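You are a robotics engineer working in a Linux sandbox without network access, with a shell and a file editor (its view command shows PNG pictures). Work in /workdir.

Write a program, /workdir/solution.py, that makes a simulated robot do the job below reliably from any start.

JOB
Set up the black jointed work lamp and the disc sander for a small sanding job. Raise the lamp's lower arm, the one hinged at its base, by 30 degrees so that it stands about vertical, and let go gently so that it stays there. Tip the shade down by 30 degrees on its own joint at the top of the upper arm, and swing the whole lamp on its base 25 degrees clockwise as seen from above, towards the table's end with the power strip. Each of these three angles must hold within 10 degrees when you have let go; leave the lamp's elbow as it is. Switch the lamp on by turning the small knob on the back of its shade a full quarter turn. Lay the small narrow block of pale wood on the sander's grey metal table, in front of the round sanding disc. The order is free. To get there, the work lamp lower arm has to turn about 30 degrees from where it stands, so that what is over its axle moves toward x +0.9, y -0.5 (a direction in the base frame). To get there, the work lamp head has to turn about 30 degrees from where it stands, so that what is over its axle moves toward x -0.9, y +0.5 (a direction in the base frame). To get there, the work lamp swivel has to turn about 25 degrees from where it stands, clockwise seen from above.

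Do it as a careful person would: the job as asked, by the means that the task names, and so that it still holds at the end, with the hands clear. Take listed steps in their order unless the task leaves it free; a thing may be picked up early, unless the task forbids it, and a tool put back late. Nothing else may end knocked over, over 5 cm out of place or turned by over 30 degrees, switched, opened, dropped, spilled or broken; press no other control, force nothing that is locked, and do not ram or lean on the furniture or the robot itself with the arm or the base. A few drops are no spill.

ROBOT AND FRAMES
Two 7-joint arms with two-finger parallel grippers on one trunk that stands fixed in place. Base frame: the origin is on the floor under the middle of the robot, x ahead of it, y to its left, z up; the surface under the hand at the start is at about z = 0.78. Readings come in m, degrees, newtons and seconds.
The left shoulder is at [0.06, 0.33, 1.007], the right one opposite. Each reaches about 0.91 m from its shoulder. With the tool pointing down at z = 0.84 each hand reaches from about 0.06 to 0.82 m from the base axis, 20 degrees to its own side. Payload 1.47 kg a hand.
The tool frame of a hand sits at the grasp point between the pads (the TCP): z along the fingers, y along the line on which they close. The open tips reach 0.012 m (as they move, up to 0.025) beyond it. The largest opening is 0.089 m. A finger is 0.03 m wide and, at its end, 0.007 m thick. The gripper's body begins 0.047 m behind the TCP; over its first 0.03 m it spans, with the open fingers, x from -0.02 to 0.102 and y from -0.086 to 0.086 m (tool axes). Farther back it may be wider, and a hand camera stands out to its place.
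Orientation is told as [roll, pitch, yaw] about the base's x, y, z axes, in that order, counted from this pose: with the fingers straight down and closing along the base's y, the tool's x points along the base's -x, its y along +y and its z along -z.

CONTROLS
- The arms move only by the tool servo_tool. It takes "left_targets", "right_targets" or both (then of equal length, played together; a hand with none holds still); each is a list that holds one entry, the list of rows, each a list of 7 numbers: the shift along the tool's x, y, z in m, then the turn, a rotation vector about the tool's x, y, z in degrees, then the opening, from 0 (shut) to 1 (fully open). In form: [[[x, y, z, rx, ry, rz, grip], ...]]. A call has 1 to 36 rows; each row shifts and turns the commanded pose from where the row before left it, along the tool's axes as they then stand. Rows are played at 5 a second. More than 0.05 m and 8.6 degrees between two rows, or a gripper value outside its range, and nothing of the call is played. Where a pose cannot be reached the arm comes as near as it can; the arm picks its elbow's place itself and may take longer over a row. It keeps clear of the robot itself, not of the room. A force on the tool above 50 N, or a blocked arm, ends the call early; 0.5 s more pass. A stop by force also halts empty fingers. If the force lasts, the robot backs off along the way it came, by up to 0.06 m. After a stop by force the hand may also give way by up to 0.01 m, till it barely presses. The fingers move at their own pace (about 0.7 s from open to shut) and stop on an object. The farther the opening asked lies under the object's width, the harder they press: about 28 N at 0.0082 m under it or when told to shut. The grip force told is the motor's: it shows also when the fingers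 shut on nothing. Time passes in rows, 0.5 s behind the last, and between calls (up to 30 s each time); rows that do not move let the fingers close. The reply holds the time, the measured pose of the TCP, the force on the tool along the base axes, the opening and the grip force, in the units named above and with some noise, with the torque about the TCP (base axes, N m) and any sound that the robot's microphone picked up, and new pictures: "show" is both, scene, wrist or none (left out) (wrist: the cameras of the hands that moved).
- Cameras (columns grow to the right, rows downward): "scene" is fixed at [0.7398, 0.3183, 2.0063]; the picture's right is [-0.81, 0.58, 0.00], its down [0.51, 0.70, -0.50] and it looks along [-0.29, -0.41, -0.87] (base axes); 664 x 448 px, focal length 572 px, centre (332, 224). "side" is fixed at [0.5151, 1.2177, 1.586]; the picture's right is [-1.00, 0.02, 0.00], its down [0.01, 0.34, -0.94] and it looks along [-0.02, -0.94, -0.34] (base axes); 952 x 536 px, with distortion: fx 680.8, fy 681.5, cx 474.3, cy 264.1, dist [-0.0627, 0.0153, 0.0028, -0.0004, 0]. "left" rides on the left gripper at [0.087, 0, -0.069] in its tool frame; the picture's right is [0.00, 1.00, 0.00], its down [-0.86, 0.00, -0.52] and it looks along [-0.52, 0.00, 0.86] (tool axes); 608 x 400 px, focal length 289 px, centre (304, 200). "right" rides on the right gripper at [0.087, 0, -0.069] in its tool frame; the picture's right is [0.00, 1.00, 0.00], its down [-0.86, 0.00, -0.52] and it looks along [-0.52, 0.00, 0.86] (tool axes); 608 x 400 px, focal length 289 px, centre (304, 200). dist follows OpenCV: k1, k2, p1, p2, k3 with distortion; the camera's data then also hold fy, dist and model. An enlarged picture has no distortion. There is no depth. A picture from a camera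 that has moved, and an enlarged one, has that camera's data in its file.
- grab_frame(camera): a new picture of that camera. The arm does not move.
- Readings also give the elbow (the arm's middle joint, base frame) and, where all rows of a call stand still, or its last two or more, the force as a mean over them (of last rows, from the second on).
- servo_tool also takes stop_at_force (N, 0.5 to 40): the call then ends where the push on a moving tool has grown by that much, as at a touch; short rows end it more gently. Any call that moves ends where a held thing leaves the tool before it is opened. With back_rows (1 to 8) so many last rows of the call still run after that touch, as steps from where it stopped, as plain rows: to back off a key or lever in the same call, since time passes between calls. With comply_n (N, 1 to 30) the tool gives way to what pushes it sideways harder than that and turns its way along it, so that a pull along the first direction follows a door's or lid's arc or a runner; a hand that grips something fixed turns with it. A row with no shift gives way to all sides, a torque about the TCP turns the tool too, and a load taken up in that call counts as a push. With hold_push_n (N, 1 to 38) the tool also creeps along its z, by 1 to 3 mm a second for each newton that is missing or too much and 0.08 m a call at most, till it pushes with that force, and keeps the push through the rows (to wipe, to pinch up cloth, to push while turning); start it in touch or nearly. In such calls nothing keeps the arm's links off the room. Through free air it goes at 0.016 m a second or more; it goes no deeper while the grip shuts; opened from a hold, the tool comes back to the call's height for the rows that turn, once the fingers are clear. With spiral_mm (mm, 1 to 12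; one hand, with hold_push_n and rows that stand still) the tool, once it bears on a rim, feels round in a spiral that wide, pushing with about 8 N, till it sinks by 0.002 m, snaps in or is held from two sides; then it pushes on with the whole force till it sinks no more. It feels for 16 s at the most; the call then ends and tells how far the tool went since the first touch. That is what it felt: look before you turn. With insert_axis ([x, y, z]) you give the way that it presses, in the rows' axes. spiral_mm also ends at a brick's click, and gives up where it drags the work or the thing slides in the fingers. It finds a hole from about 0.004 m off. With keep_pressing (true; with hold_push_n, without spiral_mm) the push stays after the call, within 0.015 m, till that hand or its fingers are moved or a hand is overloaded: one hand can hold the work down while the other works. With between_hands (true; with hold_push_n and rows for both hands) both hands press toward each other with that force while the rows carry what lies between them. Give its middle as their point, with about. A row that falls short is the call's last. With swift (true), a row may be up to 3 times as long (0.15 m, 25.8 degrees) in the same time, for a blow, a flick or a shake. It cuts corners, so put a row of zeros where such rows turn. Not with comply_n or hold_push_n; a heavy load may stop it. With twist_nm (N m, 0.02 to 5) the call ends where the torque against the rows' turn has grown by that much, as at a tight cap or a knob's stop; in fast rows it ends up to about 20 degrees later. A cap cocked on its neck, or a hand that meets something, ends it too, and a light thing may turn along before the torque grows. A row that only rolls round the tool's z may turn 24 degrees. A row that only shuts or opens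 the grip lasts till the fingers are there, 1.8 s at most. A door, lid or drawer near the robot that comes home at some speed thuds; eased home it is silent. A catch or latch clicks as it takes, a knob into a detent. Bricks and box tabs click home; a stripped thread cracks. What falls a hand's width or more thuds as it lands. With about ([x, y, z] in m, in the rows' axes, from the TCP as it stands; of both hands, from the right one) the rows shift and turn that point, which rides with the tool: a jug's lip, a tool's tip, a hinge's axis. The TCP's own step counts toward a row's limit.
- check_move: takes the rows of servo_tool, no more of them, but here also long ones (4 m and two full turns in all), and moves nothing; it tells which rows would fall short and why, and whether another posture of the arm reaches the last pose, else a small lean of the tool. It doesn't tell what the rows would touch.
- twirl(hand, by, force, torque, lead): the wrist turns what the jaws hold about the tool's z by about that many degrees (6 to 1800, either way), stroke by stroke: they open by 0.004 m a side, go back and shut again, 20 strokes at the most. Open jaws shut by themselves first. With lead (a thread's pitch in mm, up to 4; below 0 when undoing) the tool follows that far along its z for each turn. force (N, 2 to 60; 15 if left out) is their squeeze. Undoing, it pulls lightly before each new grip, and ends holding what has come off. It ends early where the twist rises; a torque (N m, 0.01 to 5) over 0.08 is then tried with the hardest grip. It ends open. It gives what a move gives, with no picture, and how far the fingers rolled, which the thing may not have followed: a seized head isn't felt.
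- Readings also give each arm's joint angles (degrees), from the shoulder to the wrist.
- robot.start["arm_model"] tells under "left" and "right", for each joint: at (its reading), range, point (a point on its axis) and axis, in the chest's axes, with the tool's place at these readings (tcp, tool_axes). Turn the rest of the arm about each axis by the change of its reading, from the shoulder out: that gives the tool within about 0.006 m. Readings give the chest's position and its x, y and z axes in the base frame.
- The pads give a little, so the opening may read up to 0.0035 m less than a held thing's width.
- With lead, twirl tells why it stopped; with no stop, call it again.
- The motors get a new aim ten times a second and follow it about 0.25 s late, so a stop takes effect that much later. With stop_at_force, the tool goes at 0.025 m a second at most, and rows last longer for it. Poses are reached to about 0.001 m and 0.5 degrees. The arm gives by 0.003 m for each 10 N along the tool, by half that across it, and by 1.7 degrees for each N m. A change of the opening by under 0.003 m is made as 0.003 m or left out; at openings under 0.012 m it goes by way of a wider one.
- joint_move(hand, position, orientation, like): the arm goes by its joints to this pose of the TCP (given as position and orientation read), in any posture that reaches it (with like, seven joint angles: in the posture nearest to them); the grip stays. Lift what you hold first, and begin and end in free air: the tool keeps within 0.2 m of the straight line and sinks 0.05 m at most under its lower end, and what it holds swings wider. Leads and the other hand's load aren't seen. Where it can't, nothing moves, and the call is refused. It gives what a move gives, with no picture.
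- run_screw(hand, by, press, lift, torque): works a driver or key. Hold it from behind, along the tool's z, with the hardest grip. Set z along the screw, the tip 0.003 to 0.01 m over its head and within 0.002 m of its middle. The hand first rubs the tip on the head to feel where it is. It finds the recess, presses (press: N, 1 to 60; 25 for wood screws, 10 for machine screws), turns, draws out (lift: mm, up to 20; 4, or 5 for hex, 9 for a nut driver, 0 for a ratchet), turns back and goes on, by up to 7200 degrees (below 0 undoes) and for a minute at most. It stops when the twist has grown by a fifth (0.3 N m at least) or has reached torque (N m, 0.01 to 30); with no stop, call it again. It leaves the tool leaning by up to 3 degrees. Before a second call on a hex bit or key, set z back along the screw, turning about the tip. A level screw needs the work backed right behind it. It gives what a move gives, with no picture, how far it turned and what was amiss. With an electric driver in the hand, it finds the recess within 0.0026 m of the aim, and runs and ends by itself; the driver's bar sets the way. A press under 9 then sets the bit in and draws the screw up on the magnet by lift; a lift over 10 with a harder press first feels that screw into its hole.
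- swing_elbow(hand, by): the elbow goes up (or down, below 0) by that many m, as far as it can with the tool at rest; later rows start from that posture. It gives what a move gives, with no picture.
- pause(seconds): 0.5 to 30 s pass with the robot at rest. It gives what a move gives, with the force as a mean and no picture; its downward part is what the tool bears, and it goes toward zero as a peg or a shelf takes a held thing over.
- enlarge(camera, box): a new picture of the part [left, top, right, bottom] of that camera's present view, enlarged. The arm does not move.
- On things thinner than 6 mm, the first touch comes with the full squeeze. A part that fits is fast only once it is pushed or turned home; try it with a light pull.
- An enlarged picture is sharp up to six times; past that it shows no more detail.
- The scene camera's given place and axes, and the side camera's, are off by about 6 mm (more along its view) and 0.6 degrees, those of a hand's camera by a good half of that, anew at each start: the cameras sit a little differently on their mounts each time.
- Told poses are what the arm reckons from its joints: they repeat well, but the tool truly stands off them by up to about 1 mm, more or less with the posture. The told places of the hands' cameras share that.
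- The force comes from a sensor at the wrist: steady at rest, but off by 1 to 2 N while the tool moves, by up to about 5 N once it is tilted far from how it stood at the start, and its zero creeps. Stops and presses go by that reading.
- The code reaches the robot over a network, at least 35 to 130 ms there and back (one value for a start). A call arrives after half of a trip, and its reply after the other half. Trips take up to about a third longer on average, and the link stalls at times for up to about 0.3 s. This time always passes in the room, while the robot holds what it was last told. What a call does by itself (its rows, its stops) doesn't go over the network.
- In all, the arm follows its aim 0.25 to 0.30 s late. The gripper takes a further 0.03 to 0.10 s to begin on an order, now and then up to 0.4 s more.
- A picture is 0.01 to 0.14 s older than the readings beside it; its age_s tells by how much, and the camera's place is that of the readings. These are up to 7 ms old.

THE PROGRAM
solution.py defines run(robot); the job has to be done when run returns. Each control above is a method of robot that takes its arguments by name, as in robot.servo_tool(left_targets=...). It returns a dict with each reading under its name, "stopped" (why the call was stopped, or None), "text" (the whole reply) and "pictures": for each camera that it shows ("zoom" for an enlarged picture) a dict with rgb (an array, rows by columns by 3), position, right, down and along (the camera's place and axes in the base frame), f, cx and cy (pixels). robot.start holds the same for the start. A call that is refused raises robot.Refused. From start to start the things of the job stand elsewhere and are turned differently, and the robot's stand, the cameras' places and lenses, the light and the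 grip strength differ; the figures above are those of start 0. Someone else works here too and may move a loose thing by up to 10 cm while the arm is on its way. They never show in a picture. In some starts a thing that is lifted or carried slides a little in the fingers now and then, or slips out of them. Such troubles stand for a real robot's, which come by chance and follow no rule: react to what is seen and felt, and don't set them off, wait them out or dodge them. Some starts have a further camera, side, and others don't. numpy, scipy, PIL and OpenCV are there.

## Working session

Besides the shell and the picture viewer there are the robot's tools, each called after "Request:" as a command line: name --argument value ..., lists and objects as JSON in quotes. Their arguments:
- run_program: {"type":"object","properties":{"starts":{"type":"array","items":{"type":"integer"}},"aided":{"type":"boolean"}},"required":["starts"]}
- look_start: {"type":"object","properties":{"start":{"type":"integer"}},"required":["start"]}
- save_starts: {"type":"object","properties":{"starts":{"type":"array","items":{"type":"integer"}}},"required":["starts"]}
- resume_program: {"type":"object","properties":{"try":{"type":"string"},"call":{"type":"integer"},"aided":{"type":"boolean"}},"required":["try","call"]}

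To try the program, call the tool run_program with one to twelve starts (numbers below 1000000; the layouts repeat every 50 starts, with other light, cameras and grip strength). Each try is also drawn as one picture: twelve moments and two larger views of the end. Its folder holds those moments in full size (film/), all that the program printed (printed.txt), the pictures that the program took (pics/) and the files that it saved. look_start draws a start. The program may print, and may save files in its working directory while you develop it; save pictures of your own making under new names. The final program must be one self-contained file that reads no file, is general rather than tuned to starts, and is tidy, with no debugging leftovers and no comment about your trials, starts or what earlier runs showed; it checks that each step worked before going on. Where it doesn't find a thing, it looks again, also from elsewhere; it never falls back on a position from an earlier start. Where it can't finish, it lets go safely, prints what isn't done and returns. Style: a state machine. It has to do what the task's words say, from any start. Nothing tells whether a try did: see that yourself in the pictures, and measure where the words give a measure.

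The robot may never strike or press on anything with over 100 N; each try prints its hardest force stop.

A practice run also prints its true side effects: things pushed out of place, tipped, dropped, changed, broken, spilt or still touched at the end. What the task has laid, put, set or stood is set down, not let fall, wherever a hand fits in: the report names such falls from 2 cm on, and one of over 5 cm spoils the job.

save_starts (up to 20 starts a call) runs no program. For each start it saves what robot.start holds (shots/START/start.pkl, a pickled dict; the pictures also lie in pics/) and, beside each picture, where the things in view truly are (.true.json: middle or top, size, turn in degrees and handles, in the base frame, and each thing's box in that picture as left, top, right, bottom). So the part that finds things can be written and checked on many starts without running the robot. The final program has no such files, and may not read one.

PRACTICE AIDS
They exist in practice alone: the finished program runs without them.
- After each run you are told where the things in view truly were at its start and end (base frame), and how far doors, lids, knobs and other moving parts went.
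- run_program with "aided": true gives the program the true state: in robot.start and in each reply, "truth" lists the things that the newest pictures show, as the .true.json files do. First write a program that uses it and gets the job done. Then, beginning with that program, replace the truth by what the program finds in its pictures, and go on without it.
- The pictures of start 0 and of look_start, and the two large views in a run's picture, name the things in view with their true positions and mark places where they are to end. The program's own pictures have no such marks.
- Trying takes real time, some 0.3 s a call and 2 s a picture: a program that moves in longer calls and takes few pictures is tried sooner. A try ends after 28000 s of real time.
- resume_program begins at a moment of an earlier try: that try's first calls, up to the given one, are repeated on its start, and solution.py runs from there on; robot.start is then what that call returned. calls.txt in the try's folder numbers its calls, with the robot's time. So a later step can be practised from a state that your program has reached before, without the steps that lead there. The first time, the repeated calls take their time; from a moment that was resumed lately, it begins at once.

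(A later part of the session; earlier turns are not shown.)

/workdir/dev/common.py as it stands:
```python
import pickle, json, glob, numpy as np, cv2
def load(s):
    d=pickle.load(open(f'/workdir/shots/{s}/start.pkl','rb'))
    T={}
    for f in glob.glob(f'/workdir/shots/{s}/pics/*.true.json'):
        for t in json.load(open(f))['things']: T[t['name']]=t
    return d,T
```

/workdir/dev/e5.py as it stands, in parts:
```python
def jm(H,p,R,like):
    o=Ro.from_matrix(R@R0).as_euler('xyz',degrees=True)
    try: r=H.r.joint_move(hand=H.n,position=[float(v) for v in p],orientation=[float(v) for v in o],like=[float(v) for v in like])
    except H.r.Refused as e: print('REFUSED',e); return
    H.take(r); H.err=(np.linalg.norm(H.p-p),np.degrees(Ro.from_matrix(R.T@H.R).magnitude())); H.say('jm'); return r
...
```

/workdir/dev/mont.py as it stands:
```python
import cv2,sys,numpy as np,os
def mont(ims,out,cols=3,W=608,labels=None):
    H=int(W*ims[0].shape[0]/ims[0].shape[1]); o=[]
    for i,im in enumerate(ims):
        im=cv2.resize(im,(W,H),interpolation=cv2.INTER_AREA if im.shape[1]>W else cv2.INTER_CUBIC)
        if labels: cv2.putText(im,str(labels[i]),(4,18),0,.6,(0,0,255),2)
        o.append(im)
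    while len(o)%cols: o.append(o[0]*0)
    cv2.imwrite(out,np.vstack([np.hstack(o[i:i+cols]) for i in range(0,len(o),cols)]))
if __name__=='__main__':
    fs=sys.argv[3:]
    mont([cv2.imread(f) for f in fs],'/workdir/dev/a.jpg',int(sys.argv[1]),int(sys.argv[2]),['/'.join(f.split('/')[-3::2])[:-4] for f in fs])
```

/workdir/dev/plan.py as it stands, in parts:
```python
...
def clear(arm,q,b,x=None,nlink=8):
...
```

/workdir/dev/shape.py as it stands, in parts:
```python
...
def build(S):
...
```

```bash
cd /workdir/dev; cat > part1.py <<'E'
"""Set up the work lamp and lay the wood block on the disc sander's table.

Lamp, sander and block are found by fitting their outlines to the pictures. The left hand turns
the knob and tips the shade; the right hand steers the lamp by its lower arm and carries the
block. Lengths are in metres, angles in degrees, poses are 4 x 4 matrices in the base frame.
"""
from collections import Counter, namedtuple
from itertools import product

import cv2
import numpy as np
from scipy.spatial.transform import Rotation

X, Y, Z = np.eye(3)
ORIGIN = np.zeros(3)
BENCH_HEIGHT = 0.78


# ------------------------------------------------------------------------------------ geometry

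def unit(vector):
    return np.asarray(vector, float) / np.linalg.norm(vector)


def pose_of(position, axes):
    pose = np.eye(4)
    pose[:3, :3], pose[:3, 3] = axes, position
    return pose


def shift(offset):
    return pose_of(offset, np.eye(3))


def turn(axis, angle, pivot=ORIGIN):
    axes = cv2.Rodrigues(unit(axis) * np.radians(angle))[0]
    return pose_of(pivot - axes @ pivot, axes)


def frame(position, z, x_hint):
    """The pose with the given z axis whose x axis is nearest to x_hint."""
    z = unit(z)
    x = unit(x_hint - z * np.dot(x_hint, z))
    return pose_of(position, np.column_stack([x, np.cross(z, x), z]))


def move(pose, points):
    return np.asarray(points) @ pose[:3, :3].T + pose[:3, 3]


def offset_between(start, end):
    """Shift and rotation vector that lead from one pose to another, in the first one's axes."""
    relative = np.linalg.inv(start) @ end
    return relative[:3, 3], Rotation.from_matrix(relative[:3, :3]).as_rotvec(degrees=True)


def azimuth(vector):
    return np.degrees(np.arctan2(vector[1], vector[0]))


def wrap(angle):
    return (angle + 180) % 360 - 180


def lathe(origin, axis, profile, count=32):
    """Points on a body of revolution; profile lists (distance along the axis, radius)."""
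    pose = frame(origin, axis, X if abs(unit(axis)[0]) < 0.9 else Y)
    angles = np.linspace(0, 2 * np.pi, count, endpoint=False)
    return move(pose, [(r * np.cos(a), r * np.sin(a), h) for h, r in profile for a in angles])


# -------------------------------------------------------------------------------------- shapes

# A part is a convex "solid", an edge "line", or a dark "rod" of some radius, on one of the bodies.
Part = namedtuple("Part", "body kind points radius", defaults=[0.0])


class Shape:
    """A thing's parts, how its bodies hang together and what its outline looks like.

    A thing's state is x, y, z, yaw and then its joint angles. `contrast` rates a step in
    (brightness, warmth) from the inner to the outer side of the outline.
    """

    def __init__(self, parts, contrast, hinges=()):
        self.parts, self.contrast, self.hinges = parts, contrast, hinges
        ends = np.cumsum([len(part.points) for part in parts])
        self.indices = np.split(np.arange(ends[-1]), ends[:-1])

    def bodies(self, state):
        poses = [shift(state[:3]) @ turn(Z, state[3])]
        for pivot, angle in zip(self.hinges, state[4:]):
            poses.append(poses[-1] @ turn(Y, angle, pivot))
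        return poses

    def points(self, state):
        poses = self.bodies(state)
        return np.vstack([move(poses[part.body], part.points) for part in self.parts])


def any_contrast(step):
    return np.hypot(step[..., 0], 1.5 * step[..., 1])


def dark_contrast(step):
    return np.hypot(np.where(step[..., 0] > 0, 1.0, 0.6) * step[..., 0], 1.5 * step[..., 1])


def warm_contrast(step):
    return np.maximum(-1.5 * step[..., 1], 0)


# The lamp's own frame: origin under its post, x along its arms, hinges about y.
SWIVEL, LOWER, ELBOW, HEAD = 3, 4, 5, 6
LOWER_ARM, SHADE = 1, 3
FOOT_PIVOT = np.array([0, 0, 0.05])
ELBOW_PIVOT = np.array([0.1637, -0.0149, 0.306])
HEAD_PIVOT = np.array([0.3608, 0, 0.515])
KNOB_FOOT = np.array([0.4956, -0.0537, 0.504])
KNOB_AXIS = unit([0.379, -0.685, 0.622])
DOME_CENTRE = KNOB_FOOT - 0.151 * KNOB_AXIS
DOME_RADIUS = 0.1


def lamp_shape():
    parts = [Part(0, "solid", lathe(ORIGIN, Z, [(0.024, 0.0163), (0.05, 0.0163)], 12))]
    for body, start, end in ((1, FOOT_PIVOT, ELBOW_PIVOT), (2, ELBOW_PIVOT, HEAD_PIVOT)):
        apart = 0.012 * unit(np.cross(Y, end - start))
        parts += [Part(body, "rod", [start + side, end + side], 0.0035) for side in (apart, -apart)]
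        parts.append(Part(body, "solid", lathe(end, Y, [(-0.011, 0.0165), (0.0115, 0.0165)], 16)))
    dome = [(h, 0.098 * np.sqrt(1 - (h / 0.101) ** 2))
            for h in (0, 0.015, 0.03, 0.045, 0.06, 0.072, 0.082, 0.09)]
    parts += [
        Part(SHADE, "solid", lathe(DOME_CENTRE, KNOB_AXIS, dome, 40)),
        Part(SHADE, "solid", lathe(KNOB_FOOT, -KNOB_AXIS, [(0, 0.008), (0.009, 0.03), (0.054, 0.0333)])),
        Part(SHADE, "solid", lathe(KNOB_FOOT, KNOB_AXIS, [(0, 0.0065), (0.016, 0.0065)], 12)),
        Part(SHADE, "rod", [HEAD_PIVOT, KNOB_FOOT - 0.0325 * KNOB_AXIS], 0.0065)]
    return Shape(parts, dark_contrast, hinges=(FOOT_PIVOT, ELBOW_PIVOT, HEAD_PIVOT))


def sander_shape(a=0.058, b=0.093, s0=-0.006, s1=0.006, dx=0.063, dy=0.012, dz=0.04, r=0.095):
    """The table's rim, its slot and the disc; origin in the middle of its top, x to the disc."""
    lines = [[(-a, -b, 0), (a, -b, 0)], [(a, -b, 0), (a, b, 0)], [(a, b, 0), (-a, b, 0)],
             [(-a, b, 0), (-a, -b, 0)], [(s0, -b, 0), (s0, b, 0)], [(s1, -b, 0), (s1, b, 0)],
             [(dx, dy + r * np.cos(t), dz + r * np.sin(t)) for t in np.linspace(-0.2, np.pi + 0.2, 25)]]
    return Shape([Part(0, "line", line) for line in lines], any_contrast)


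BLOCK_SIZE = np.array([0.075, 0.032, 0.026])


def block_shape(c0=0.0375, c1=0.0235, c2=-0.0375, c3=-0.0235, w=0.016, h=0.026):
    """A prism with slanted ends; origin in the middle of its underside, x along it."""
    corners = [(c0, -w), (c1, w), (c2, w), (c3, -w)]
    return Shape([Part(0, "solid", [(x, y, z) for x, y in corners for z in (0, h)])], warm_contrast)


LAMP, SANDER, BLOCK = lamp_shape(), sander_shape(), block_shape()


# -------------------------------------------------------------------------------------- vision

CAMERAS = ("scene", "side", "left", "right")
MOUNT_SPREAD = np.concatenate([[0.005] * 3 + [0.5] * 3] * 2 + [[0.0025] * 3 + [0.3] * 3] * 2)
HAND_CAMERA = frame([0.087, 0, -0.069], [-0.517, 0, 0.856], Y)

# Marks along an outline: each lies `share` of the way between two of the shape's points.
Marks = namedtuple("Marks", "first second share normal radius pixel depth")


class View:
    """An undistorted picture with its camera, whose mounting error can be corrected."""

    def __init__(self, camera, picture, opening=None):
        self.camera = CAMERAS.index(camera)
        self.focal = picture["f"]
        self.centre = np.array([picture["cx"], picture["cy"]]) - 0.5
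        rgb = picture["rgb"]
        if picture.get("dist") is not None:
            lens, plain = (np.array([[self.focal, 0, self.centre[0]], [0, fy, self.centre[1]], [0, 0, 1]])
                           for fy in (picture["fy"], self.focal))
            rgb = cv2.undistort(rgb, lens, np.array(picture["dist"], float), None, plain)
        self.colour = cv2.GaussianBlur(rgb.astype(np.float32), (0, 0), 0.6) + 12
        self.features = np.log(np.dstack([self.colour.mean(2), self.colour[..., 0] / self.colour[..., 2]]))
        self.free = np.zeros(rgb.shape[:2], np.uint8)
        self.free[3:-3, 3:-3] = 1
        if opening is not None:
            self._hide_fingers(opening)
        self.told = frame(picture["position"], picture["along"], np.array(picture["right"]))
        self.pose = self.told

    def _hide_fingers(self, opening):
        self.pose = HAND_CAMERA
        inner, tip = opening / 2 - 0.003, 0.028 - 1.6 * opening ** 2
        sections = ((tip, inner + 0.014), (-0.04, inner + 0.05))
        for side in (-1, 1):
            corners = [(x, side * y, z) for z, outer in sections
                       for x in (-0.019, 0.019) for y in (inner, outer)]
            pixels = self.project(np.array(corners))[0].astype(np.int32)
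            cv2.fillConvexPoly(self.free, cv2.convexHull(pixels), 0)

    def correct(self, mounts):
        error = mounts[6 * self.camera:][:6]
        self.pose = self.told @ pose_of(error[:3], cv2.Rodrigues(np.radians(error[3:]))[0])

    def project(self, points):
        local = (points - self.pose[:3, 3]) @ self.pose[:3, :3]
        depth = np.maximum(local[..., 2], 0.02)
        return self.centre + self.focal * local[..., :2] / depth[..., None], depth

    def cell(self, pixels):
        """Row and column of each pixel; those outside the picture land on its unused border."""
        cells = np.clip(np.rint(pixels), 0, np.array(self.free.shape[::-1]) - 1).astype(int)
        return cells[..., 1], cells[..., 0]

    def sample(self, pixels):
        return cv2.remap(self.features, pixels.astype(np.float32), None, cv2.INTER_LINEAR,
                         borderMode=cv2.BORDER_REPLICATE)

    def edge_maps(self, contrast, directions=16):
        """For each direction, how much better than usual there an edge facing that way is near."""
        slope_x, slope_y = (cv2.Sobel(self.features, -1, *order) / 3 for order in ((1, 0), (0, 1)))
        maps = []
        for angle in np.arange(directions) * 2 * np.pi / directions:
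            across = slope_x * np.cos(angle) + slope_y * np.sin(angle)
            along = slope_y * np.cos(angle) - slope_x * np.sin(angle)
            strength = contrast(across) ** 2
            edges = (strength / (strength + 4 * (along ** 2).sum(2) + 0.2 ** 2)) ** 2 * self.free
            near = cv2.GaussianBlur(cv2.dilate(edges.astype(np.float32), np.ones((3, 3))), (0, 0), 1.5)
            maps.append((near - cv2.blur(near, (41, 41))) * self.free)
        return np.array(maps)


def between(points, marks):
    return points[marks.first] * (1 - marks.share) + points[marks.second] * marks.share


def outline(shape, points, view, gap=5.0):
    """Marks every few pixels along the outline that the shape shows in a view."""
    pixels, depth = view.project(points)
    columns, hulls = [], []
    for number, (part, path) in enumerate(zip(shape.parts, shape.indices)):
        if part.kind == "solid":
            hull = cv2.convexHull(pixels[path].astype(np.float32), returnPoints=False)[:, 0]
            path = path[np.r_[hull, hull[0]]]
        sides = np.diff(pixels[path], axis=0)
        lengths = np.linalg.norm(sides, axis=1) + 1e-9
        normals = sides[:, ::-1] * [1, -1] / lengths[:, None]
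        if part.kind == "solid":
            hulls.append((number, normals, (pixels[path[:-1]] * normals).sum(1)))
        run = np.r_[0, np.cumsum(lengths)]
        count = int(np.clip(run[-1] / gap, 2, 70))
        stations = (np.arange(count) + 0.5) * run[-1] / count
        side = np.searchsorted(run, stations) - 1
        first, second, share = path[side], path[side + 1], (stations - run[side]) / lengths[side]
        share = share * depth[first] / (share * depth[first] + (1 - share) * depth[second])
        columns.append((first, second, share[:, None], normals[side],
                        np.full(count, part.radius), np.full(count, number)))
    *fields, owner = map(np.concatenate, zip(*columns))
    marks = Marks(*fields, None, None)
    marks = Marks(*fields, *view.project(between(points, marks)))
    shown = (view.free[view.cell(marks.pixel)] > 0) & (marks.depth > 0.04)
    for number, normals, bounds in hulls:
        shown &= (owner == number) | ((marks.pixel @ normals.T - bounds).max(1) > 1.5)
    return Marks(*(field[shown] for field in marks))


def match(shape, marks, view, reach):
    """For each mark, how many pixels off along its normal the real edge lies, and how surely."""
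    spread = np.maximum(reach * view.focal / marks.depth, 1.0)[:, None]
    offsets = spread * np.linspace(-2.5, 2.5, 41)
    normal = marks.normal[:, None]
    tangent = 1.5 * normal[..., ::-1] * [1, -1]

    def features_at(extra):
        pixels = marks.pixel[:, None] + normal * (offsets + extra[:, None])[..., None]
        return (view.sample(pixels - tangent) + view.sample(pixels + tangent)) / 2

    width = marks.radius * view.focal / marks.depth
    rod = width > 0
    inner, outer = np.where(rod, np.maximum(width - 1, 0), -1), np.where(rod, width + 1.2, 1)
    step = features_at(outer) - features_at(inner)
    ridge = np.minimum(step, features_at(-outer) - features_at(-inner))[..., 0].clip(0)
    response = np.where(rod[:, None], ridge, shape.contrast(step))
    middle = response[:, 1:-1]
    peaks = np.pad(middle * ((middle >= response[:, :-2]) & (middle > response[:, 2:])), ((0, 0), (1, 1)))
    weights = (peaks ** 2 / (peaks ** 2 + 0.15 ** 2)) ** 2 * (1 + peaks)
    weights *= np.exp(-0.5 * (offsets / spread) ** 2)
    total = weights.sum(1) + 1e-9
    return (weights * offsets).sum(1) / total, weights.max(1) / (total + 0.3)


class Track:
    """A Kalman estimate of one thing's state together with the cameras' mounting errors."""

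    def __init__(self, shape, state, spread, cameras_from=None):
        self.shape, self.size = shape, len(state)
        self.vector = np.r_[state, np.zeros_like(MOUNT_SPREAD)]
        self.covariance = np.diag(np.r_[spread, MOUNT_SPREAD] ** 2)
        if cameras_from is not None:
            known = len(MOUNT_SPREAD)
            self.vector[-known:] = cameras_from.mounts
            self.covariance[-known:, -known:] = cameras_from.covariance[-known:, -known:]
        self.support = 0.0

    @property
    def state(self):
        return self.vector[:self.size].copy()

    @property
    def mounts(self):
        return self.vector[self.size:]

    def body(self, number=0):
        return self.shape.bodies(self.state)[number]

    def expect(self, state, spread):
        """The thing has been moved to about this state."""
        self.vector[:self.size] = state
        self.covariance[:self.size, :self.size] += np.diag(np.square(spread))

    def observe(self, views, reach=0.006):
        """Fit the outline to the views; support becomes the share of it that lies on edges."""
        prior, prior_information = self.vector.copy(), np.linalg.inv(self.covariance)
        for scale in np.geomspace(reach, 0.001, 12):
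            information = prior_information.copy()
            gradient = prior_information @ (prior - self.vector)
            sureness = [[0.0]]
            for view in views:
                view.correct(self.mounts)
                marks = outline(self.shape, self.shape.points(self.state), view)
                if len(marks.first) < 8:
                    continue
                offsets, sure = match(self.shape, marks, view, scale)
                slopes = self._slopes(marks, view)
                noise = np.maximum(0.7, 0.0007 * view.focal / marks.depth)
                weights = sure / noise ** 2 * min(1.0, 60 / len(sure))
                information += slopes.T @ (slopes * weights[:, None])
                gradient += slopes.T @ (weights * offsets)
                sureness.append(np.minimum(sure / 0.5, 1))
            self.vector = self.vector + np.linalg.solve(information, gradient)
        self.covariance = np.linalg.inv(information)
        self.support = np.concatenate(sureness).mean()

    def _slopes(self, marks, view):
        """How each mark moves along its normal with each entry of the estimate."""
        slopes = np.zeros((len(marks.first), len(self.vector)))
        for entry in np.r_[:self.size, self.size + 6 * view.camera + np.arange(6)]:
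            nudged = self.vector.copy()
            nudged[entry] += 1e-5
            view.correct(nudged[self.size:])
            pixels = view.project(between(self.shape.points(nudged[:self.size]), marks))[0]
            slopes[:, entry] = ((pixels - marks.pixel) * marks.normal).sum(1) / 1e-5
        view.correct(self.mounts)
        return slopes


def candidates(shape, views, centre, extent, yaws, step, count=5):
    """The best distinct states within `extent` (x, y) of the state `centre`, at these yaws."""
    maps = [view.edge_maps(shape.contrast) for view in views]
    cells = (np.arange(20) - 9.5) * step
    shifts = np.array(list(product(cells, cells, [0])))
    tiles = [20 * step * (np.arange(n) - (n - 1) / 2) for n in np.ceil(np.divide(extent, 10 * step))]
    states, scores = [], []
    for dx, dy, yaw in product(*tiles, yaws):
        state = np.r_[centre[:3] + np.array([dx, dy, 0]), yaw, centre[4:]]
        points, score = shape.points(state), np.zeros(len(shifts))
        for view, edges in zip(views, maps):
            marks = outline(shape, points, view)
            facing = np.rint(azimuth(marks.normal.T) / 360 * len(edges)).astype(int) % len(edges)
            rows, columns = view.cell(view.project(between(points, marks) + shifts[:, None])[0])
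            score += edges[facing, rows, columns].sum(1) / (len(facing) + 10)
        states.append(np.r_[state[:3] + shifts[score.argmax()], state[3:]])
        scores.append(score.max())
    best = []
    for number in np.argsort(scores)[::-1]:
        state = states[number]
        if len(best) < count and all(np.linalg.norm(state[:2] - other[:2]) > 4 * step for other in best):
            best.append(state)
    return best
E
cat > t1.py <<'E'
import sys,time; sys.path.insert(0,'/workdir/dev')
from part1 import *
from common import load
np.set_printoptions(precision=4,suppress=True,linewidth=170)
names=sys.argv[1].split(',')
for s in range(int(sys.argv[2]),int(sys.argv[3])):
    d,T=load(s); t=time.time()
    views=[View(n,d['pictures'][n],.0888 if n in('left','right') else None) for n in names]
    C=candidates(LAMP,views,np.array([.85,-.2,.78,0,0,0,0]),(.16,.32),np.arange(120,181,3),.008); t1=time.time()-t
    out=[]
    for c in C:
        k=Track(LAMP,c,[.02,.02,.004,4,1.5,1.5,1.5]); k.observe(views,.008); out.append(k)
    b=max(out,key=lambda k:k.support); tr=np.r_[T['work lamp swivel']['pivot'],148.6,0,0,0]
    print(s,'%.1f %.1f'%(t1,time.time()-t),[(round(k.support,2),int(1000*np.linalg.norm(c[:2]-tr[:2]))) for k,c in zip(out,C)],((b.state-tr)*[1000,1000,1000,1,1,1,1]).round(1),((move(b.body(3),KNOB_FOOT)-move(LAMP.bodies(tr)[3],KNOB_FOOT))*1000).round(1))
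E
OMP_NUM_THREADS=1 python3 t1.py scene,side,left,right 0 10 | sed 's/np.float64//g' > o1 & OMP_NUM_THREADS=1 python3 t1.py scene,left,right 0 10 | sed 's/np.float64//g' > o2; wait; cat o1 o2
```

```text
0 3.1 3.9 [((0.91), 6), ((0.89), 36), ((0.62), 52), ((0.44), 175), ((0.31), 118)] [ 0.6  4.1 -1.2 -0.2  0.  -0.3  0.3] [ 2.4  5.3 -0.7]
1 3.1 3.9 [((0.87), 3), ((0.72), 77), ((0.62), 128), ((0.39), 191), ((0.47), 195)] [-3.9  1.7 -0.  -0.5  0.3 -0.1  0.5] [-3.1  6.2 -3.5]
2 2.7 3.5 [((0.77), 9), ((0.61), 37), ((0.35), 189), ((0.32), 150), ((0.33), 54)] [ 0.5  4.4  0.1 -0.3  0.2 -0.1  0.6] [ 1.3  6.7 -1.9]
3 3.1 4.0 [((0.87), 5), ((0.83), 29), ((0.3), 107), ((0.27), 43), ((0.27), 233)] [ 3.5  0.9  1.9  0.2 -0.4  0.4  0.5] [ 4.3 -1.7  2.2]
4 3.2 4.1 [((0.88), 0), ((0.86), 50), ((0.61), 36), ((0.69), 80), ((0.55), 114)] [-1.1  5.2  2.1 -0.5  0.3 -0.2  0.5] [-0.   9.2 -0.6]
5 3.3 4.2 [((0.86), 18), ((0.87), 30), ((0.82), 72), ((0.85), 46), ((0.54), 136)] [ 8.4 -1.5 -2.3  0.3 -0.2  0.3  0.1] [ 6.9 -3.9 -2.8]
6 3.0 3.8 [((0.93), 3), ((0.88), 37), ((0.83), 52), ((0.78), 77), ((0.54), 150)] [-8.1  1.2 -3.8  0.  -0.3  0.3  0.8] [-7.   0.2 -4.7]
7 3.0 3.8 [((0.88), 16), ((0.82), 30), ((0.61), 89), ((0.5), 46), ((0.27), 135)] [11.9  4.  -3.1  0.4  0.1 -0.1  0.4] [ 9.3  1.5 -4.6]
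8 2.9 3.6 [((0.89), 21), ((0.88), 25), ((0.79), 67), ((0.87), 75), ((0.71), 126)] [ 0.3 -5.1 -2.7 -0.1  0.5 -0.2  0.5] [-1.7 -2.6 -7.1]
9 3.0 3.7 [((0.88), 4), ((0.64), 35), ((0.76), 55), ((0.38), 108), ((0.35), 81)] [ 7.4 -1.1 -1.3  0.   0.9 -0.8  0.6] [ 3.5  1.  -6.4]
0 1.9 2.5 [((0.93), 11), ((0.78), 41), ((0.4), 67), ((0.4), 106), ((0.35), 114)] [-0.4  8.1 -0.1  0.3 -0.1 -0.3  0.8] [-0.2  4.7  0.9]
1 1.8 2.4 [((0.8), 3), ((0.38), 191), ((0.3), 137), ((0.35), 220), ((0.31), 183)] [-1.8  1.8 -1.  -0.7  0.6 -0.5  1. ] [-0.2  8.2 -5.4]
2 1.7 2.2 [((0.75), 9), ((0.71), 37), ((0.24), 166), ((0.2), 189), ((0.43), 92)] [-2.5  4.6  2.7  0.6  1.  -1.3 -0.1] [-8.5  2.2  1.7]
3 1.8 2.3 [((0.92), 14), ((0.86), 29), ((0.4), 112), ((0.26), 159), ((0.44), 158)] [ 6.8  0.9  2.1  0.4  0.  -0.1  0.8] [ 5.2 -1.8  0.7]
4 1.7 2.3 [((0.87), 12), ((0.84), 50), ((0.83), 34), ((0.43), 102), ((0.39), 39)] [-6.4  6.3  4.3 -0.5 -0.6  1.2  0.3] [-2.7  9.6  2.1]
5 1.7 2.3 [((0.79), 18), ((0.58), 48), ((0.7), 36), ((0.2), 164), ((0.29), 107)] [  5.7 -11.4   0.7  -0.7   1.3  -1.1   0.9] [ 4.2 -3.1 -6.4]
6 1.7 2.2 [((0.89), 11), ((0.79), 48), ((0.55), 74), ((0.47), 199), ((0.22), 167)] [-11.5   2.8  -3.1   0.2  -0.4   0.1   1.1] [-9.5 -0.1 -2.6]
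7 1.7 2.2 [((0.83), 38), ((0.44), 135), ((0.85), 3), ((0.49), 95), ((0.48), 41)] [10.6  6.7 -3.3  0.6 -0.1  0.3  0.5] [ 7.4  2.7 -5.4]
8 1.7 2.2 [((0.79), 21), ((0.79), 25), ((0.6), 126), ((0.62), 67), ((0.34), 190)] [16.2  3.6 -2.2  2.3  2.  -1.4 -1.5] [-5.  -7.1 -7.5]
9 1.9 2.5 [((0.86), 13), ((0.5), 91), ((0.4), 92), ((0.14), 221), ((0.69), 44)] [-0.3 -3.6 -2.9 -0.1  0.6 -0.6  0.8] [-2.  -1.6 -6.4]
```

```bash
cd /workdir/dev; cat > t2.py <<'E'
import sys,time; sys.path.insert(0,'/workdir/dev')
from part1 import *
from common import load
from mont import mont
np.set_printoptions(precision=4,suppress=True,linewidth=170)
def draw(view,shape,state,S=3,h=None):
    view_im=np.clip(view.colour-12,0,255).astype(np.uint8)[...,::-1]; m=outline(shape,shape.points(state),view,3)
    im=cv2.resize(view_im,None,fx=S,fy=S,interpolation=cv2.INTER_CUBIC)
    for p in m.pixel: cv2.circle(im,tuple(np.round(((p+.5)*S-.5)*8).astype(int)),10,(0,0,255),-1,cv2.LINE_AA,3)
    if h and len(m.pixel):
        c=(m.pixel.mean(0)*S).astype(int)+h*S*2; im=np.pad(im,((h*S*2,)*2,(h*S*2,)*2,(0,0)))[c[1]-h*S:c[1]+h*S,c[0]-int(h*S*1.3):c[0]+int(h*S*1.3)]
    return np.ascontiguousarray(im)
def fitshape(build,P,data,reach):
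    keys=list(P)
    for it,rc in enumerate(reach):
        sh=build(**P); ds=[build(**{**P,k:P[k]+1e-5}) for k in keys]; n=len(keys); H=np.eye(n)/.01**2; g=np.zeros(n); res=[]
        for views,state,mt in data:
            if not mt: 
                k=Track(sh,state,[1e-4]*len(state)); k.observe(views,.006); mt.append(k.mounts.copy())
            Hs=np.zeros((n+24,n+24)); gs=np.zeros(n+24); Hs[n:,n:]=np.diag(MOUNT_SPREAD**-2.); gs[n:]=-mt[0]/MOUNT_SPREAD**2
            k=Track(sh,state,[1e-4]*len(state)); k.vector[k.size:]=mt[0]
            for v in views:
                v.correct(mt[0]); m=outline(sh,sh.points(state),v)
                if len(m.first)<8: continue
                off,w=match(sh,m,v,rc); J=np.column_stack([((v.project(between(d.points(state),m))[0]-m.pixel)*m.normal).sum(1)/1e-5 for d in ds]+[k._slopes(m,v)[:,k.size:]])
                res.append(np.sqrt((w*off**2).sum()/w.sum())); w=w/np.maximum(.7,.0007*v.focal/m.depth)**2*min(1,100/len(w))
                Hs+=J.T@(J*w[:,None]); gs+=J.T@(w*off)
            Ci=np.linalg.inv(Hs[n:,n:]); H+=Hs[:n,:n]-Hs[:n,n:]@Ci@Hs[n:,:n]; g+=gs[:n]-Hs[:n,n:]@Ci@gs[n:]; mt[1:]=[Ci,Hs[n:,:n],gs[n:]]
        d=np.linalg.solve(H,g)
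        for views,state,mt in data: mt[0]=mt[0]+mt[1]@(mt[3]-mt[2]@d)
        P={k:P[k]+d[i] for i,k in enumerate(keys)}
    print({k:round(float(v),4) for k,v in P.items()},np.mean(res)); M=np.array([mt[0] for _,_,mt in data]); print(M.mean(0).reshape(4,6),M.std(0).reshape(4,6),sep='\n'); return P
if __name__=='__main__':
    D=[load(s) for s in range(20)]
    def sander(ox,oy,oz,**k):
        s=sander_shape(**k); return Shape([p._replace(points=np.array(p.points)+[ox,oy,oz]) for p in s.parts],s.contrast)
    data=[([View(n,d['pictures'][n],.0888 if n=='left' else None) for n in ('left','side')],np.r_[np.array(T['work lamp swivel']['pivot'])+[-.431,.338,.093],0],[]) for d,T in D]
    P=fitshape(sander,dict(ox=0,oy=0,oz=0,a=.058,b=.1,s0=-.008,s1=.008,dx=.063,dy=.012,dz=.04,r=.095),data,[.008]*6+[.004]*4+[.002]*4+[.001]*4)
    ims=[]
    for i in (0,4,9):
        for v in data[i][0]: v.correct(data[i][2][0]); ims.append(draw(v,sander(**P),data[i][1],h=90))
    data=[([View(n,d['pictures'][n],.0888 if n=='right' else None) for n in ('right',)],np.r_[T['wood scrap']['centre'][:2],.78,T['wood scrap']['yaw']],[]) for d,T in D]
    for sg in (1,-1):
        for x in data: x[2].clear()
        P=fitshape(block_shape,dict(c0=.03+sg*.0075,c1=.03-sg*.0075,c2=-.03-sg*.0075,c3=-.03+sg*.0075,w=.016,h=.026),data,[.005]*4+[.002]*4+[.001]*4)
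    for i in range(6):
        for v in data[i][0]: v.correct(data[i][2][0]); ims.append(draw(v,block_shape(**P),data[i][1],8,h=30))
    mont(ims,'a.jpg',3,480)
E
python3 t2.py
```

```text
{'ox': 0.0068, 'oy': -0.0017, 'oz': -0.012, 'a': 0.0559, 'b': 0.102, 's0': -0.0005, 's1': -0.0005, 'dx': 0.0689, 'dy': 0.0062, 'dz': 0.0267, 'r': 0.0973} 0.5207491210629327
[[ 0.      0.      0.      0.      0.      0.    ]
 [ 0.0003  0.005   0.0024 -0.2093 -0.3263 -0.1193]
 [ 0.0006  0.0009 -0.001  -0.0087  0.0782 -0.0805]
 [ 0.      0.      0.      0.      0.      0.    ]]
[[0.     0.     0.     0.     0.     0.    ]
 [0.0098 0.0087 0.0092 0.3957 0.4758 1.0592]
 [0.0017 0.0017 0.0034 0.1877 0.1969 0.2394]
 [0.     0.     0.     0.     0.     0.    ]]
{'c0': 0.0284, 'c1': 0.0376, 'c2': -0.0246, 'c3': -0.037, 'w': 0.0134, 'h': 0.0238} 0.626171636421091
[[ 0.      0.      0.      0.      0.      0.    ]
 [ 0.      0.      0.      0.      0.      0.    ]
 [ 0.      0.      0.      0.      0.      0.    ]
 [ 0.0002 -0.0001 -0.      0.0064  0.0649 -0.1588]]
[[0.     0.     0.     0.     0.     0.    ]
 [0.     0.     0.     0.     0.     0.    ]
 [0.     0.     0.     0.     0.     0.    ]
 [0.0012 0.0015 0.0006 0.2185 0.1807 0.0705]]
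{'c0': 0.0285, 'c1': 0.0376, 'c2': -0.0246, 'c3': -0.0369, 'w': 0.0134, 'h': 0.0239} 0.622667066419162
[[ 0.      0.      0.      0.      0.      0.    ]
 [ 0.      0.      0.      0.      0.      0.    ]
 [ 0.      0.      0.      0.      0.      0.    ]
 [ 0.0002 -0.     -0.      0.0049  0.0677 -0.1608]]
[[0.     0.     0.     0.     0.     0.    ]
 [0.     0.     0.     0.     0.     0.    ]
 [0.     0.     0.     0.     0.     0.    ]
 [0.0012 0.0015 0.0005 0.2209 0.1785 0.0717]]
```

View /workdir/dev/a.jpg

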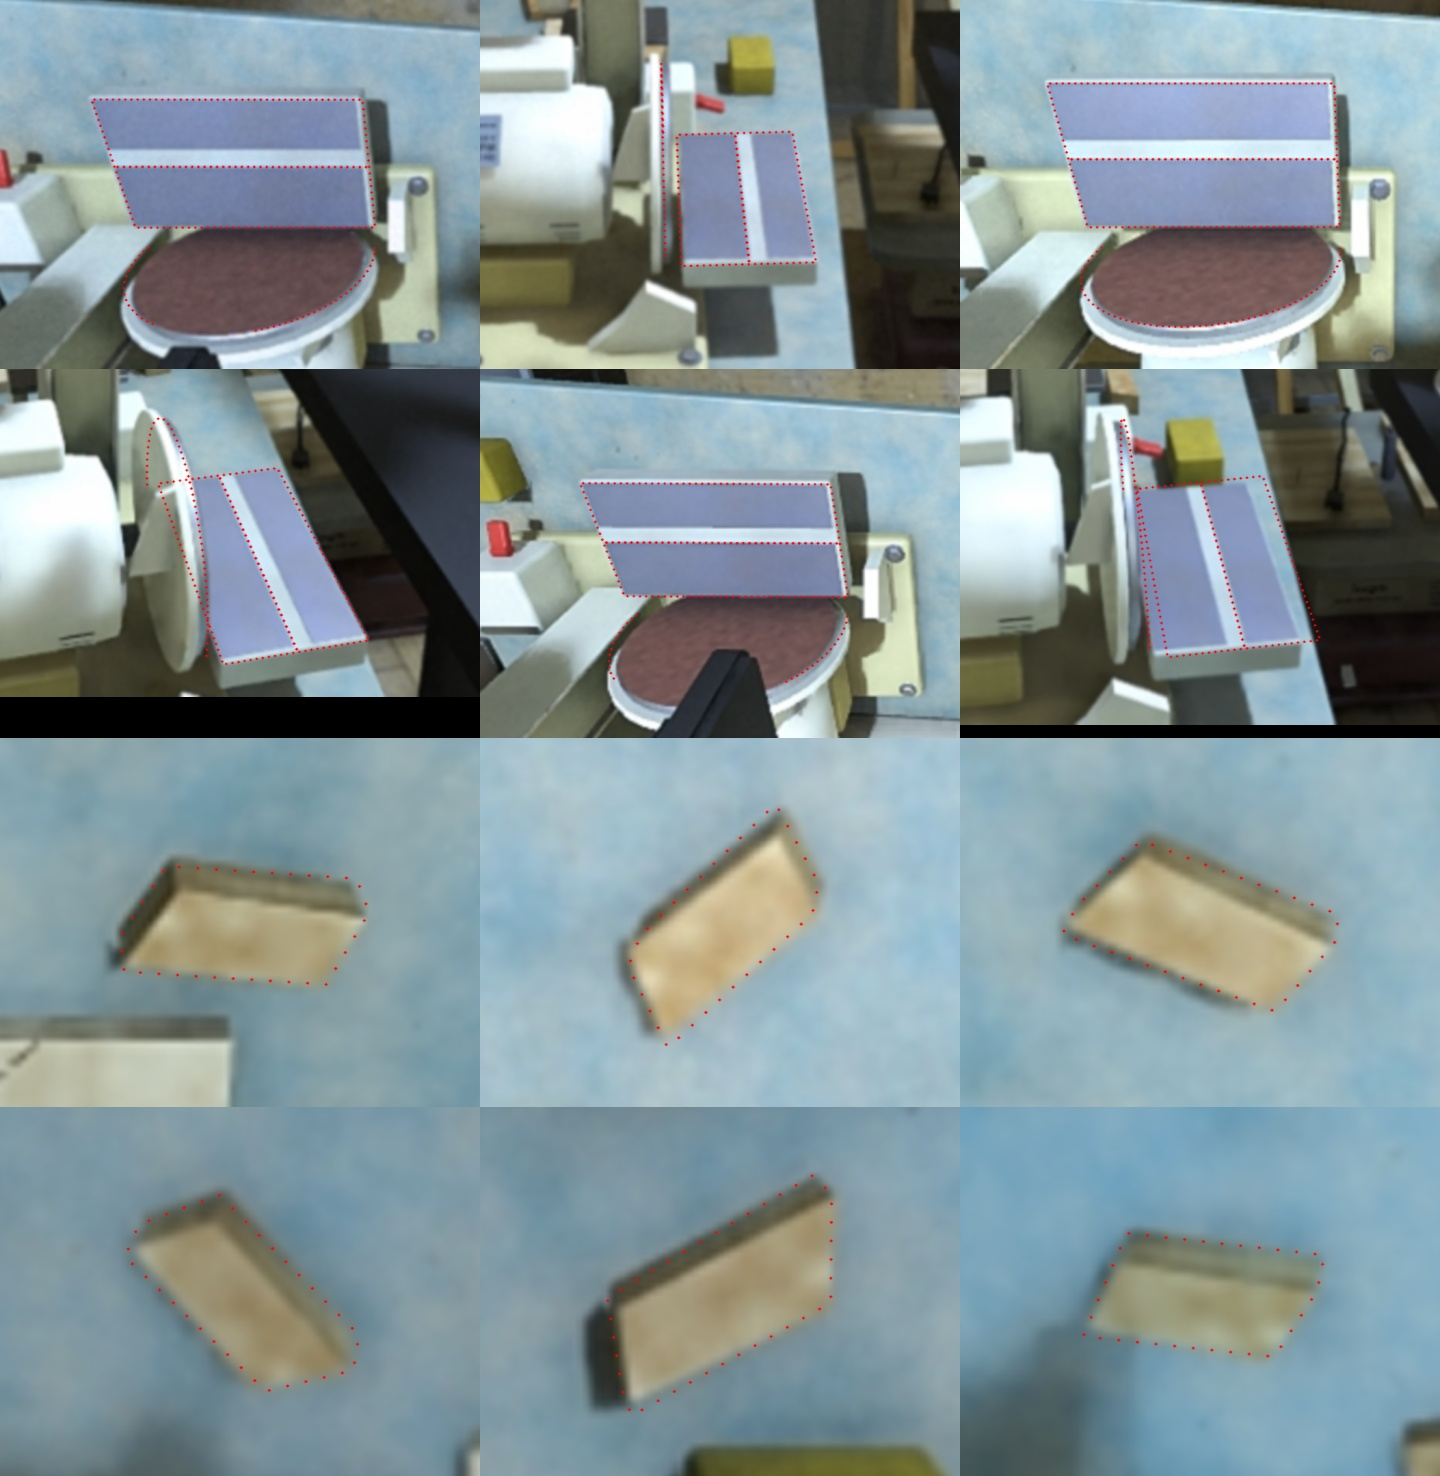

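```bash
cd /workdir/dev; cat > t3.py <<'E'
from t2 import *
D=[load(s) for s in range(20)]
def sander(ox,oy,oz,**k):
    s=sander_shape(**k); return Shape([p._replace(points=np.array(p.points)+[ox,oy,oz]) for p in s.parts],s.contrast)
def sander2(ox,oy,a,b,s0,s1,dy,dz,r): return sander(ox,oy,0,a=a,b=b,s0=s0,s1=s1,dx=.063-ox,dy=dy,dz=dz,r=r)
data=[([View(n,d['pictures'][n],.0888 if n=='left' else None) for n in ('left',)],np.r_[np.array(T['work lamp swivel']['pivot'])+[-.431,.338,.093],0],[np.zeros(24)]) for d,T in D]
P=fitshape(sander2,dict(ox=0,oy=0.004,a=.055,b=.1,s0=-.015,s1=0,dy=.008,dz=.04,r=.095),data,[.003]*6+[.002]*4+[.001]*4)
ims=[]
for i in (0,4,9):
    for v in data[i][0]: v.correct(data[i][2][0]); ims.append(draw(v,sander2(**P),data[i][1],h=90))
def block(h,**c): return Shape([Part(0,"solid",[(c['x%d'%i],c['y%d'%i],z) for i in range(4) for z in (0,h)])],warm_contrast)
data=[([View(n,d['pictures'][n],.0888 if n=='right' else None) for n in ('right',)],np.r_[T['wood scrap']['centre'][:2],.78,T['wood scrap']['yaw']],[]) for d,T in D]
P=fitshape(block,dict(x0=.028,x1=.0375,x2=-.025,x3=-.037,y0=-.014,y1=.014,y2=.014,y3=-.014,h=.025),data,[.004]*4+[.002]*6+[.001]*6)
for i in range(6):
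    for v in data[i][0]: v.correct(data[i][2][0]); ims.append(draw(v,block(**P),data[i][1],8,h=30))
mont(ims,'a.jpg',3,480)
E
python3 t3.py
```

```text
{'ox': -0.0003, 'oy': 0.0023, 'a': 0.0543, 'b': 0.0996, 's0': -0.0152, 's1': -0.0005, 'dy': 0.0069, 'dz': 0.0329, 'r': 0.0937} 0.44987602095428364
[[ 0.      0.      0.      0.      0.      0.    ]
 [ 0.      0.      0.      0.      0.      0.    ]
 [-0.     -0.0006  0.0002  0.0605 -0.0313 -0.073 ]
 [ 0.      0.      0.      0.      0.      0.    ]]
[[0.     0.     0.     0.     0.     0.    ]
 [0.     0.     0.     0.     0.     0.    ]
 [0.0023 0.0017 0.0048 0.2314 0.1897 0.2131]
 [0.     0.     0.     0.     0.     0.    ]]
{'x0': 0.0267, 'x1': 0.0376, 'x2': -0.0224, 'x3': -0.0367, 'y0': -0.0166, 'y1': 0.009, 'y2': 0.0147, 'y3': -0.0127, 'h': 0.0238} 0.34758467153089434
[[ 0.      0.      0.      0.      0.      0.    ]
 [ 0.      0.      0.      0.      0.      0.    ]
 [ 0.      0.      0.      0.      0.      0.    ]
 [ 0.0002 -0.      0.      0.0057  0.0189  0.0019]]
[[0.     0.     0.     0.     0.     0.    ]
 [0.     0.     0.     0.     0.     0.    ]
 [0.     0.     0.     0.     0.     0.    ]
 [0.0012 0.0015 0.0006 0.221  0.1642 0.0653]]
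```

View /workdir/dev/a.jpg

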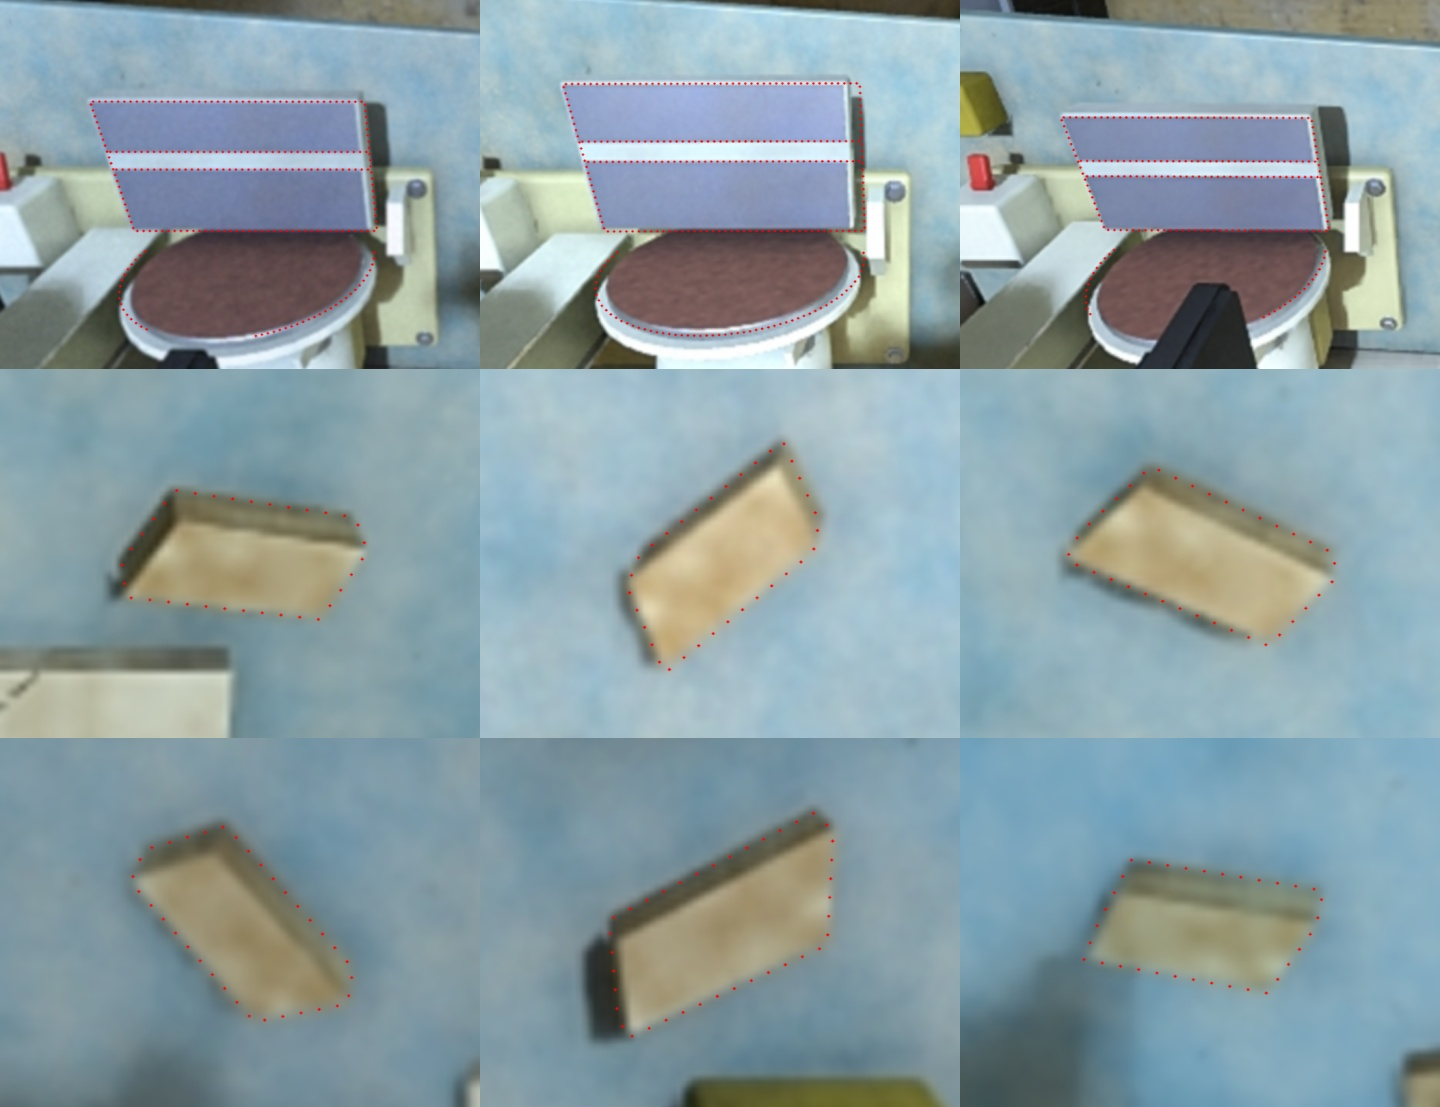

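```bash
cd /workdir/dev; python3 - <<'E'
s=open('part1.py').read()
s=s.replace('''def any_contrast(step):
    return np.hypot(step[..., 0], 1.5 * step[..., 1])
''','''def purple_contrast(step):
    return np.hypot(0.7 * step[..., 0].clip(0), 2.5 * step[..., 2].clip(0))
''')
s=s.replace("(brightness, warmth)","(brightness, warmth, greenness)")
s=s.replace('''        self.features = np.log(np.dstack([self.colour.mean(2), self.colour[..., 0] / self.colour[..., 2]]))
''','''        red, green, blue = cv2.split(self.colour)
        self.features = np.log(np.dstack([self.colour.mean(2), red / blue, green / np.sqrt(red * blue)]))
''')
a=s.index('def sander_shape'); b=s.index('BLOCK_SIZE')
s=s[:a]+'''def sander_shape(a=0.054, b=0.097, s0=-0.015, s1=0.0, dx=0.063, dy=0.012, dz=0.04, r=0.088, a2=.054):
    """The table's two panels and the disc; origin in the middle of its top, x to the disc."""
    lines = [[(s0, b, 0), (-a, b, 0), (-a, -b, 0), (s0, -b, 0), (s0, b, 0)],
             [(a2, b, 0), (s1, b, 0), (s1, -b, 0), (a2, -b, 0)],
             [(dx, dy + r * np.cos(t), dz + r * np.sin(t)) for t in np.linspace(-0.2, np.pi + 0.2, 25)]]
    return Shape([Part(0, "line", line[::-1]) for line in lines], purple_contrast)


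'''+s[b:]
open('part1.py','w').write(s)
E
cat > t3.py <<'E'
from t2 import *
D=[load(s) for s in range(20)]
def sander(ox,oy,oz,**k):
    s=sander_shape(**k); return Shape([p._replace(points=np.array(p.points)+[ox,oy,oz]) for p in s.parts],s.contrast)
def sander2(oy,a,b,s0,s1,dy,dz,r): return sander(0,oy,0,a=a,b=b,s0=s0,s1=s1,dx=.063,dy=dy,dz=dz,r=r)
data=[([View(n,d['pictures'][n],.0888 if n=='left' else None) for n in ('left',)],np.r_[np.array(T['work lamp swivel']['pivot'])+[-.431,.338,.093],0],[np.zeros(24)]) for d,T in D]
v=data[0][0][0]; sh=sander_shape(); m=outline(sh,sh.points(data[0][1]),v); print(np.c_[m.pixel,m.normal][::9])
P=fitshape(sander2,dict(oy=0.0,a=.055,b=.097,s0=-.015,s1=0,dy=.012,dz=.04,r=.086),data,[.003]*6+[.002]*4+[.001]*4)
ims=[]
for i in (0,4,9,5,11,13):
    for v in data[i][0]: v.correct(data[i][2][0]); ims.append(draw(v,sander2(**P),data[i][1],h=90))
mont(ims,'a.jpg',3,480)
E
python3 t3.py
```

```text
[[246.8839 157.2698   0.0009   1.    ]
 [201.7802 157.3112   0.0009   1.    ]
 [156.6765 157.3527   0.0009   1.    ]
 [121.7982 143.1058  -0.9468   0.3217]
 [153.2735 133.3158  -0.0008  -1.    ]
 [198.3773 133.2803  -0.0008  -1.    ]
 [243.481  133.2449  -0.0008  -1.    ]
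 [133.816  178.4715  -0.9468   0.3217]
 [161.6288 166.0389  -0.001   -1.    ]
 [206.754  165.9953  -0.001   -1.    ]
 [250.4577 167.5303   0.9946  -0.1035]
 [137.1607 220.5486   0.9625   0.2713]
 [211.0028 243.2404  -0.3039  -0.9527]
 [249.0728 218.619   -0.8669  -0.4985]]
{'oy': 0.0001, 'a': 0.0532, 'b': 0.0966, 's0': -0.0143, 's1': 0.0005, 'dy': 0.0142, 'dz': 0.0385, 'r': 0.0938} 0.3658034680289928
[[ 0.      0.      0.      0.      0.      0.    ]
 [ 0.      0.      0.      0.      0.      0.    ]
 [-0.      0.      0.0001 -0.0069  0.0648 -0.0609]
 [ 0.      0.      0.      0.      0.      0.    ]]
[[0.     0.     0.     0.     0.     0.    ]
 [0.     0.     0.     0.     0.     0.    ]
 [0.0016 0.0015 0.003  0.1968 0.1834 0.2134]
 [0.     0.     0.     0.     0.     0.    ]]
```

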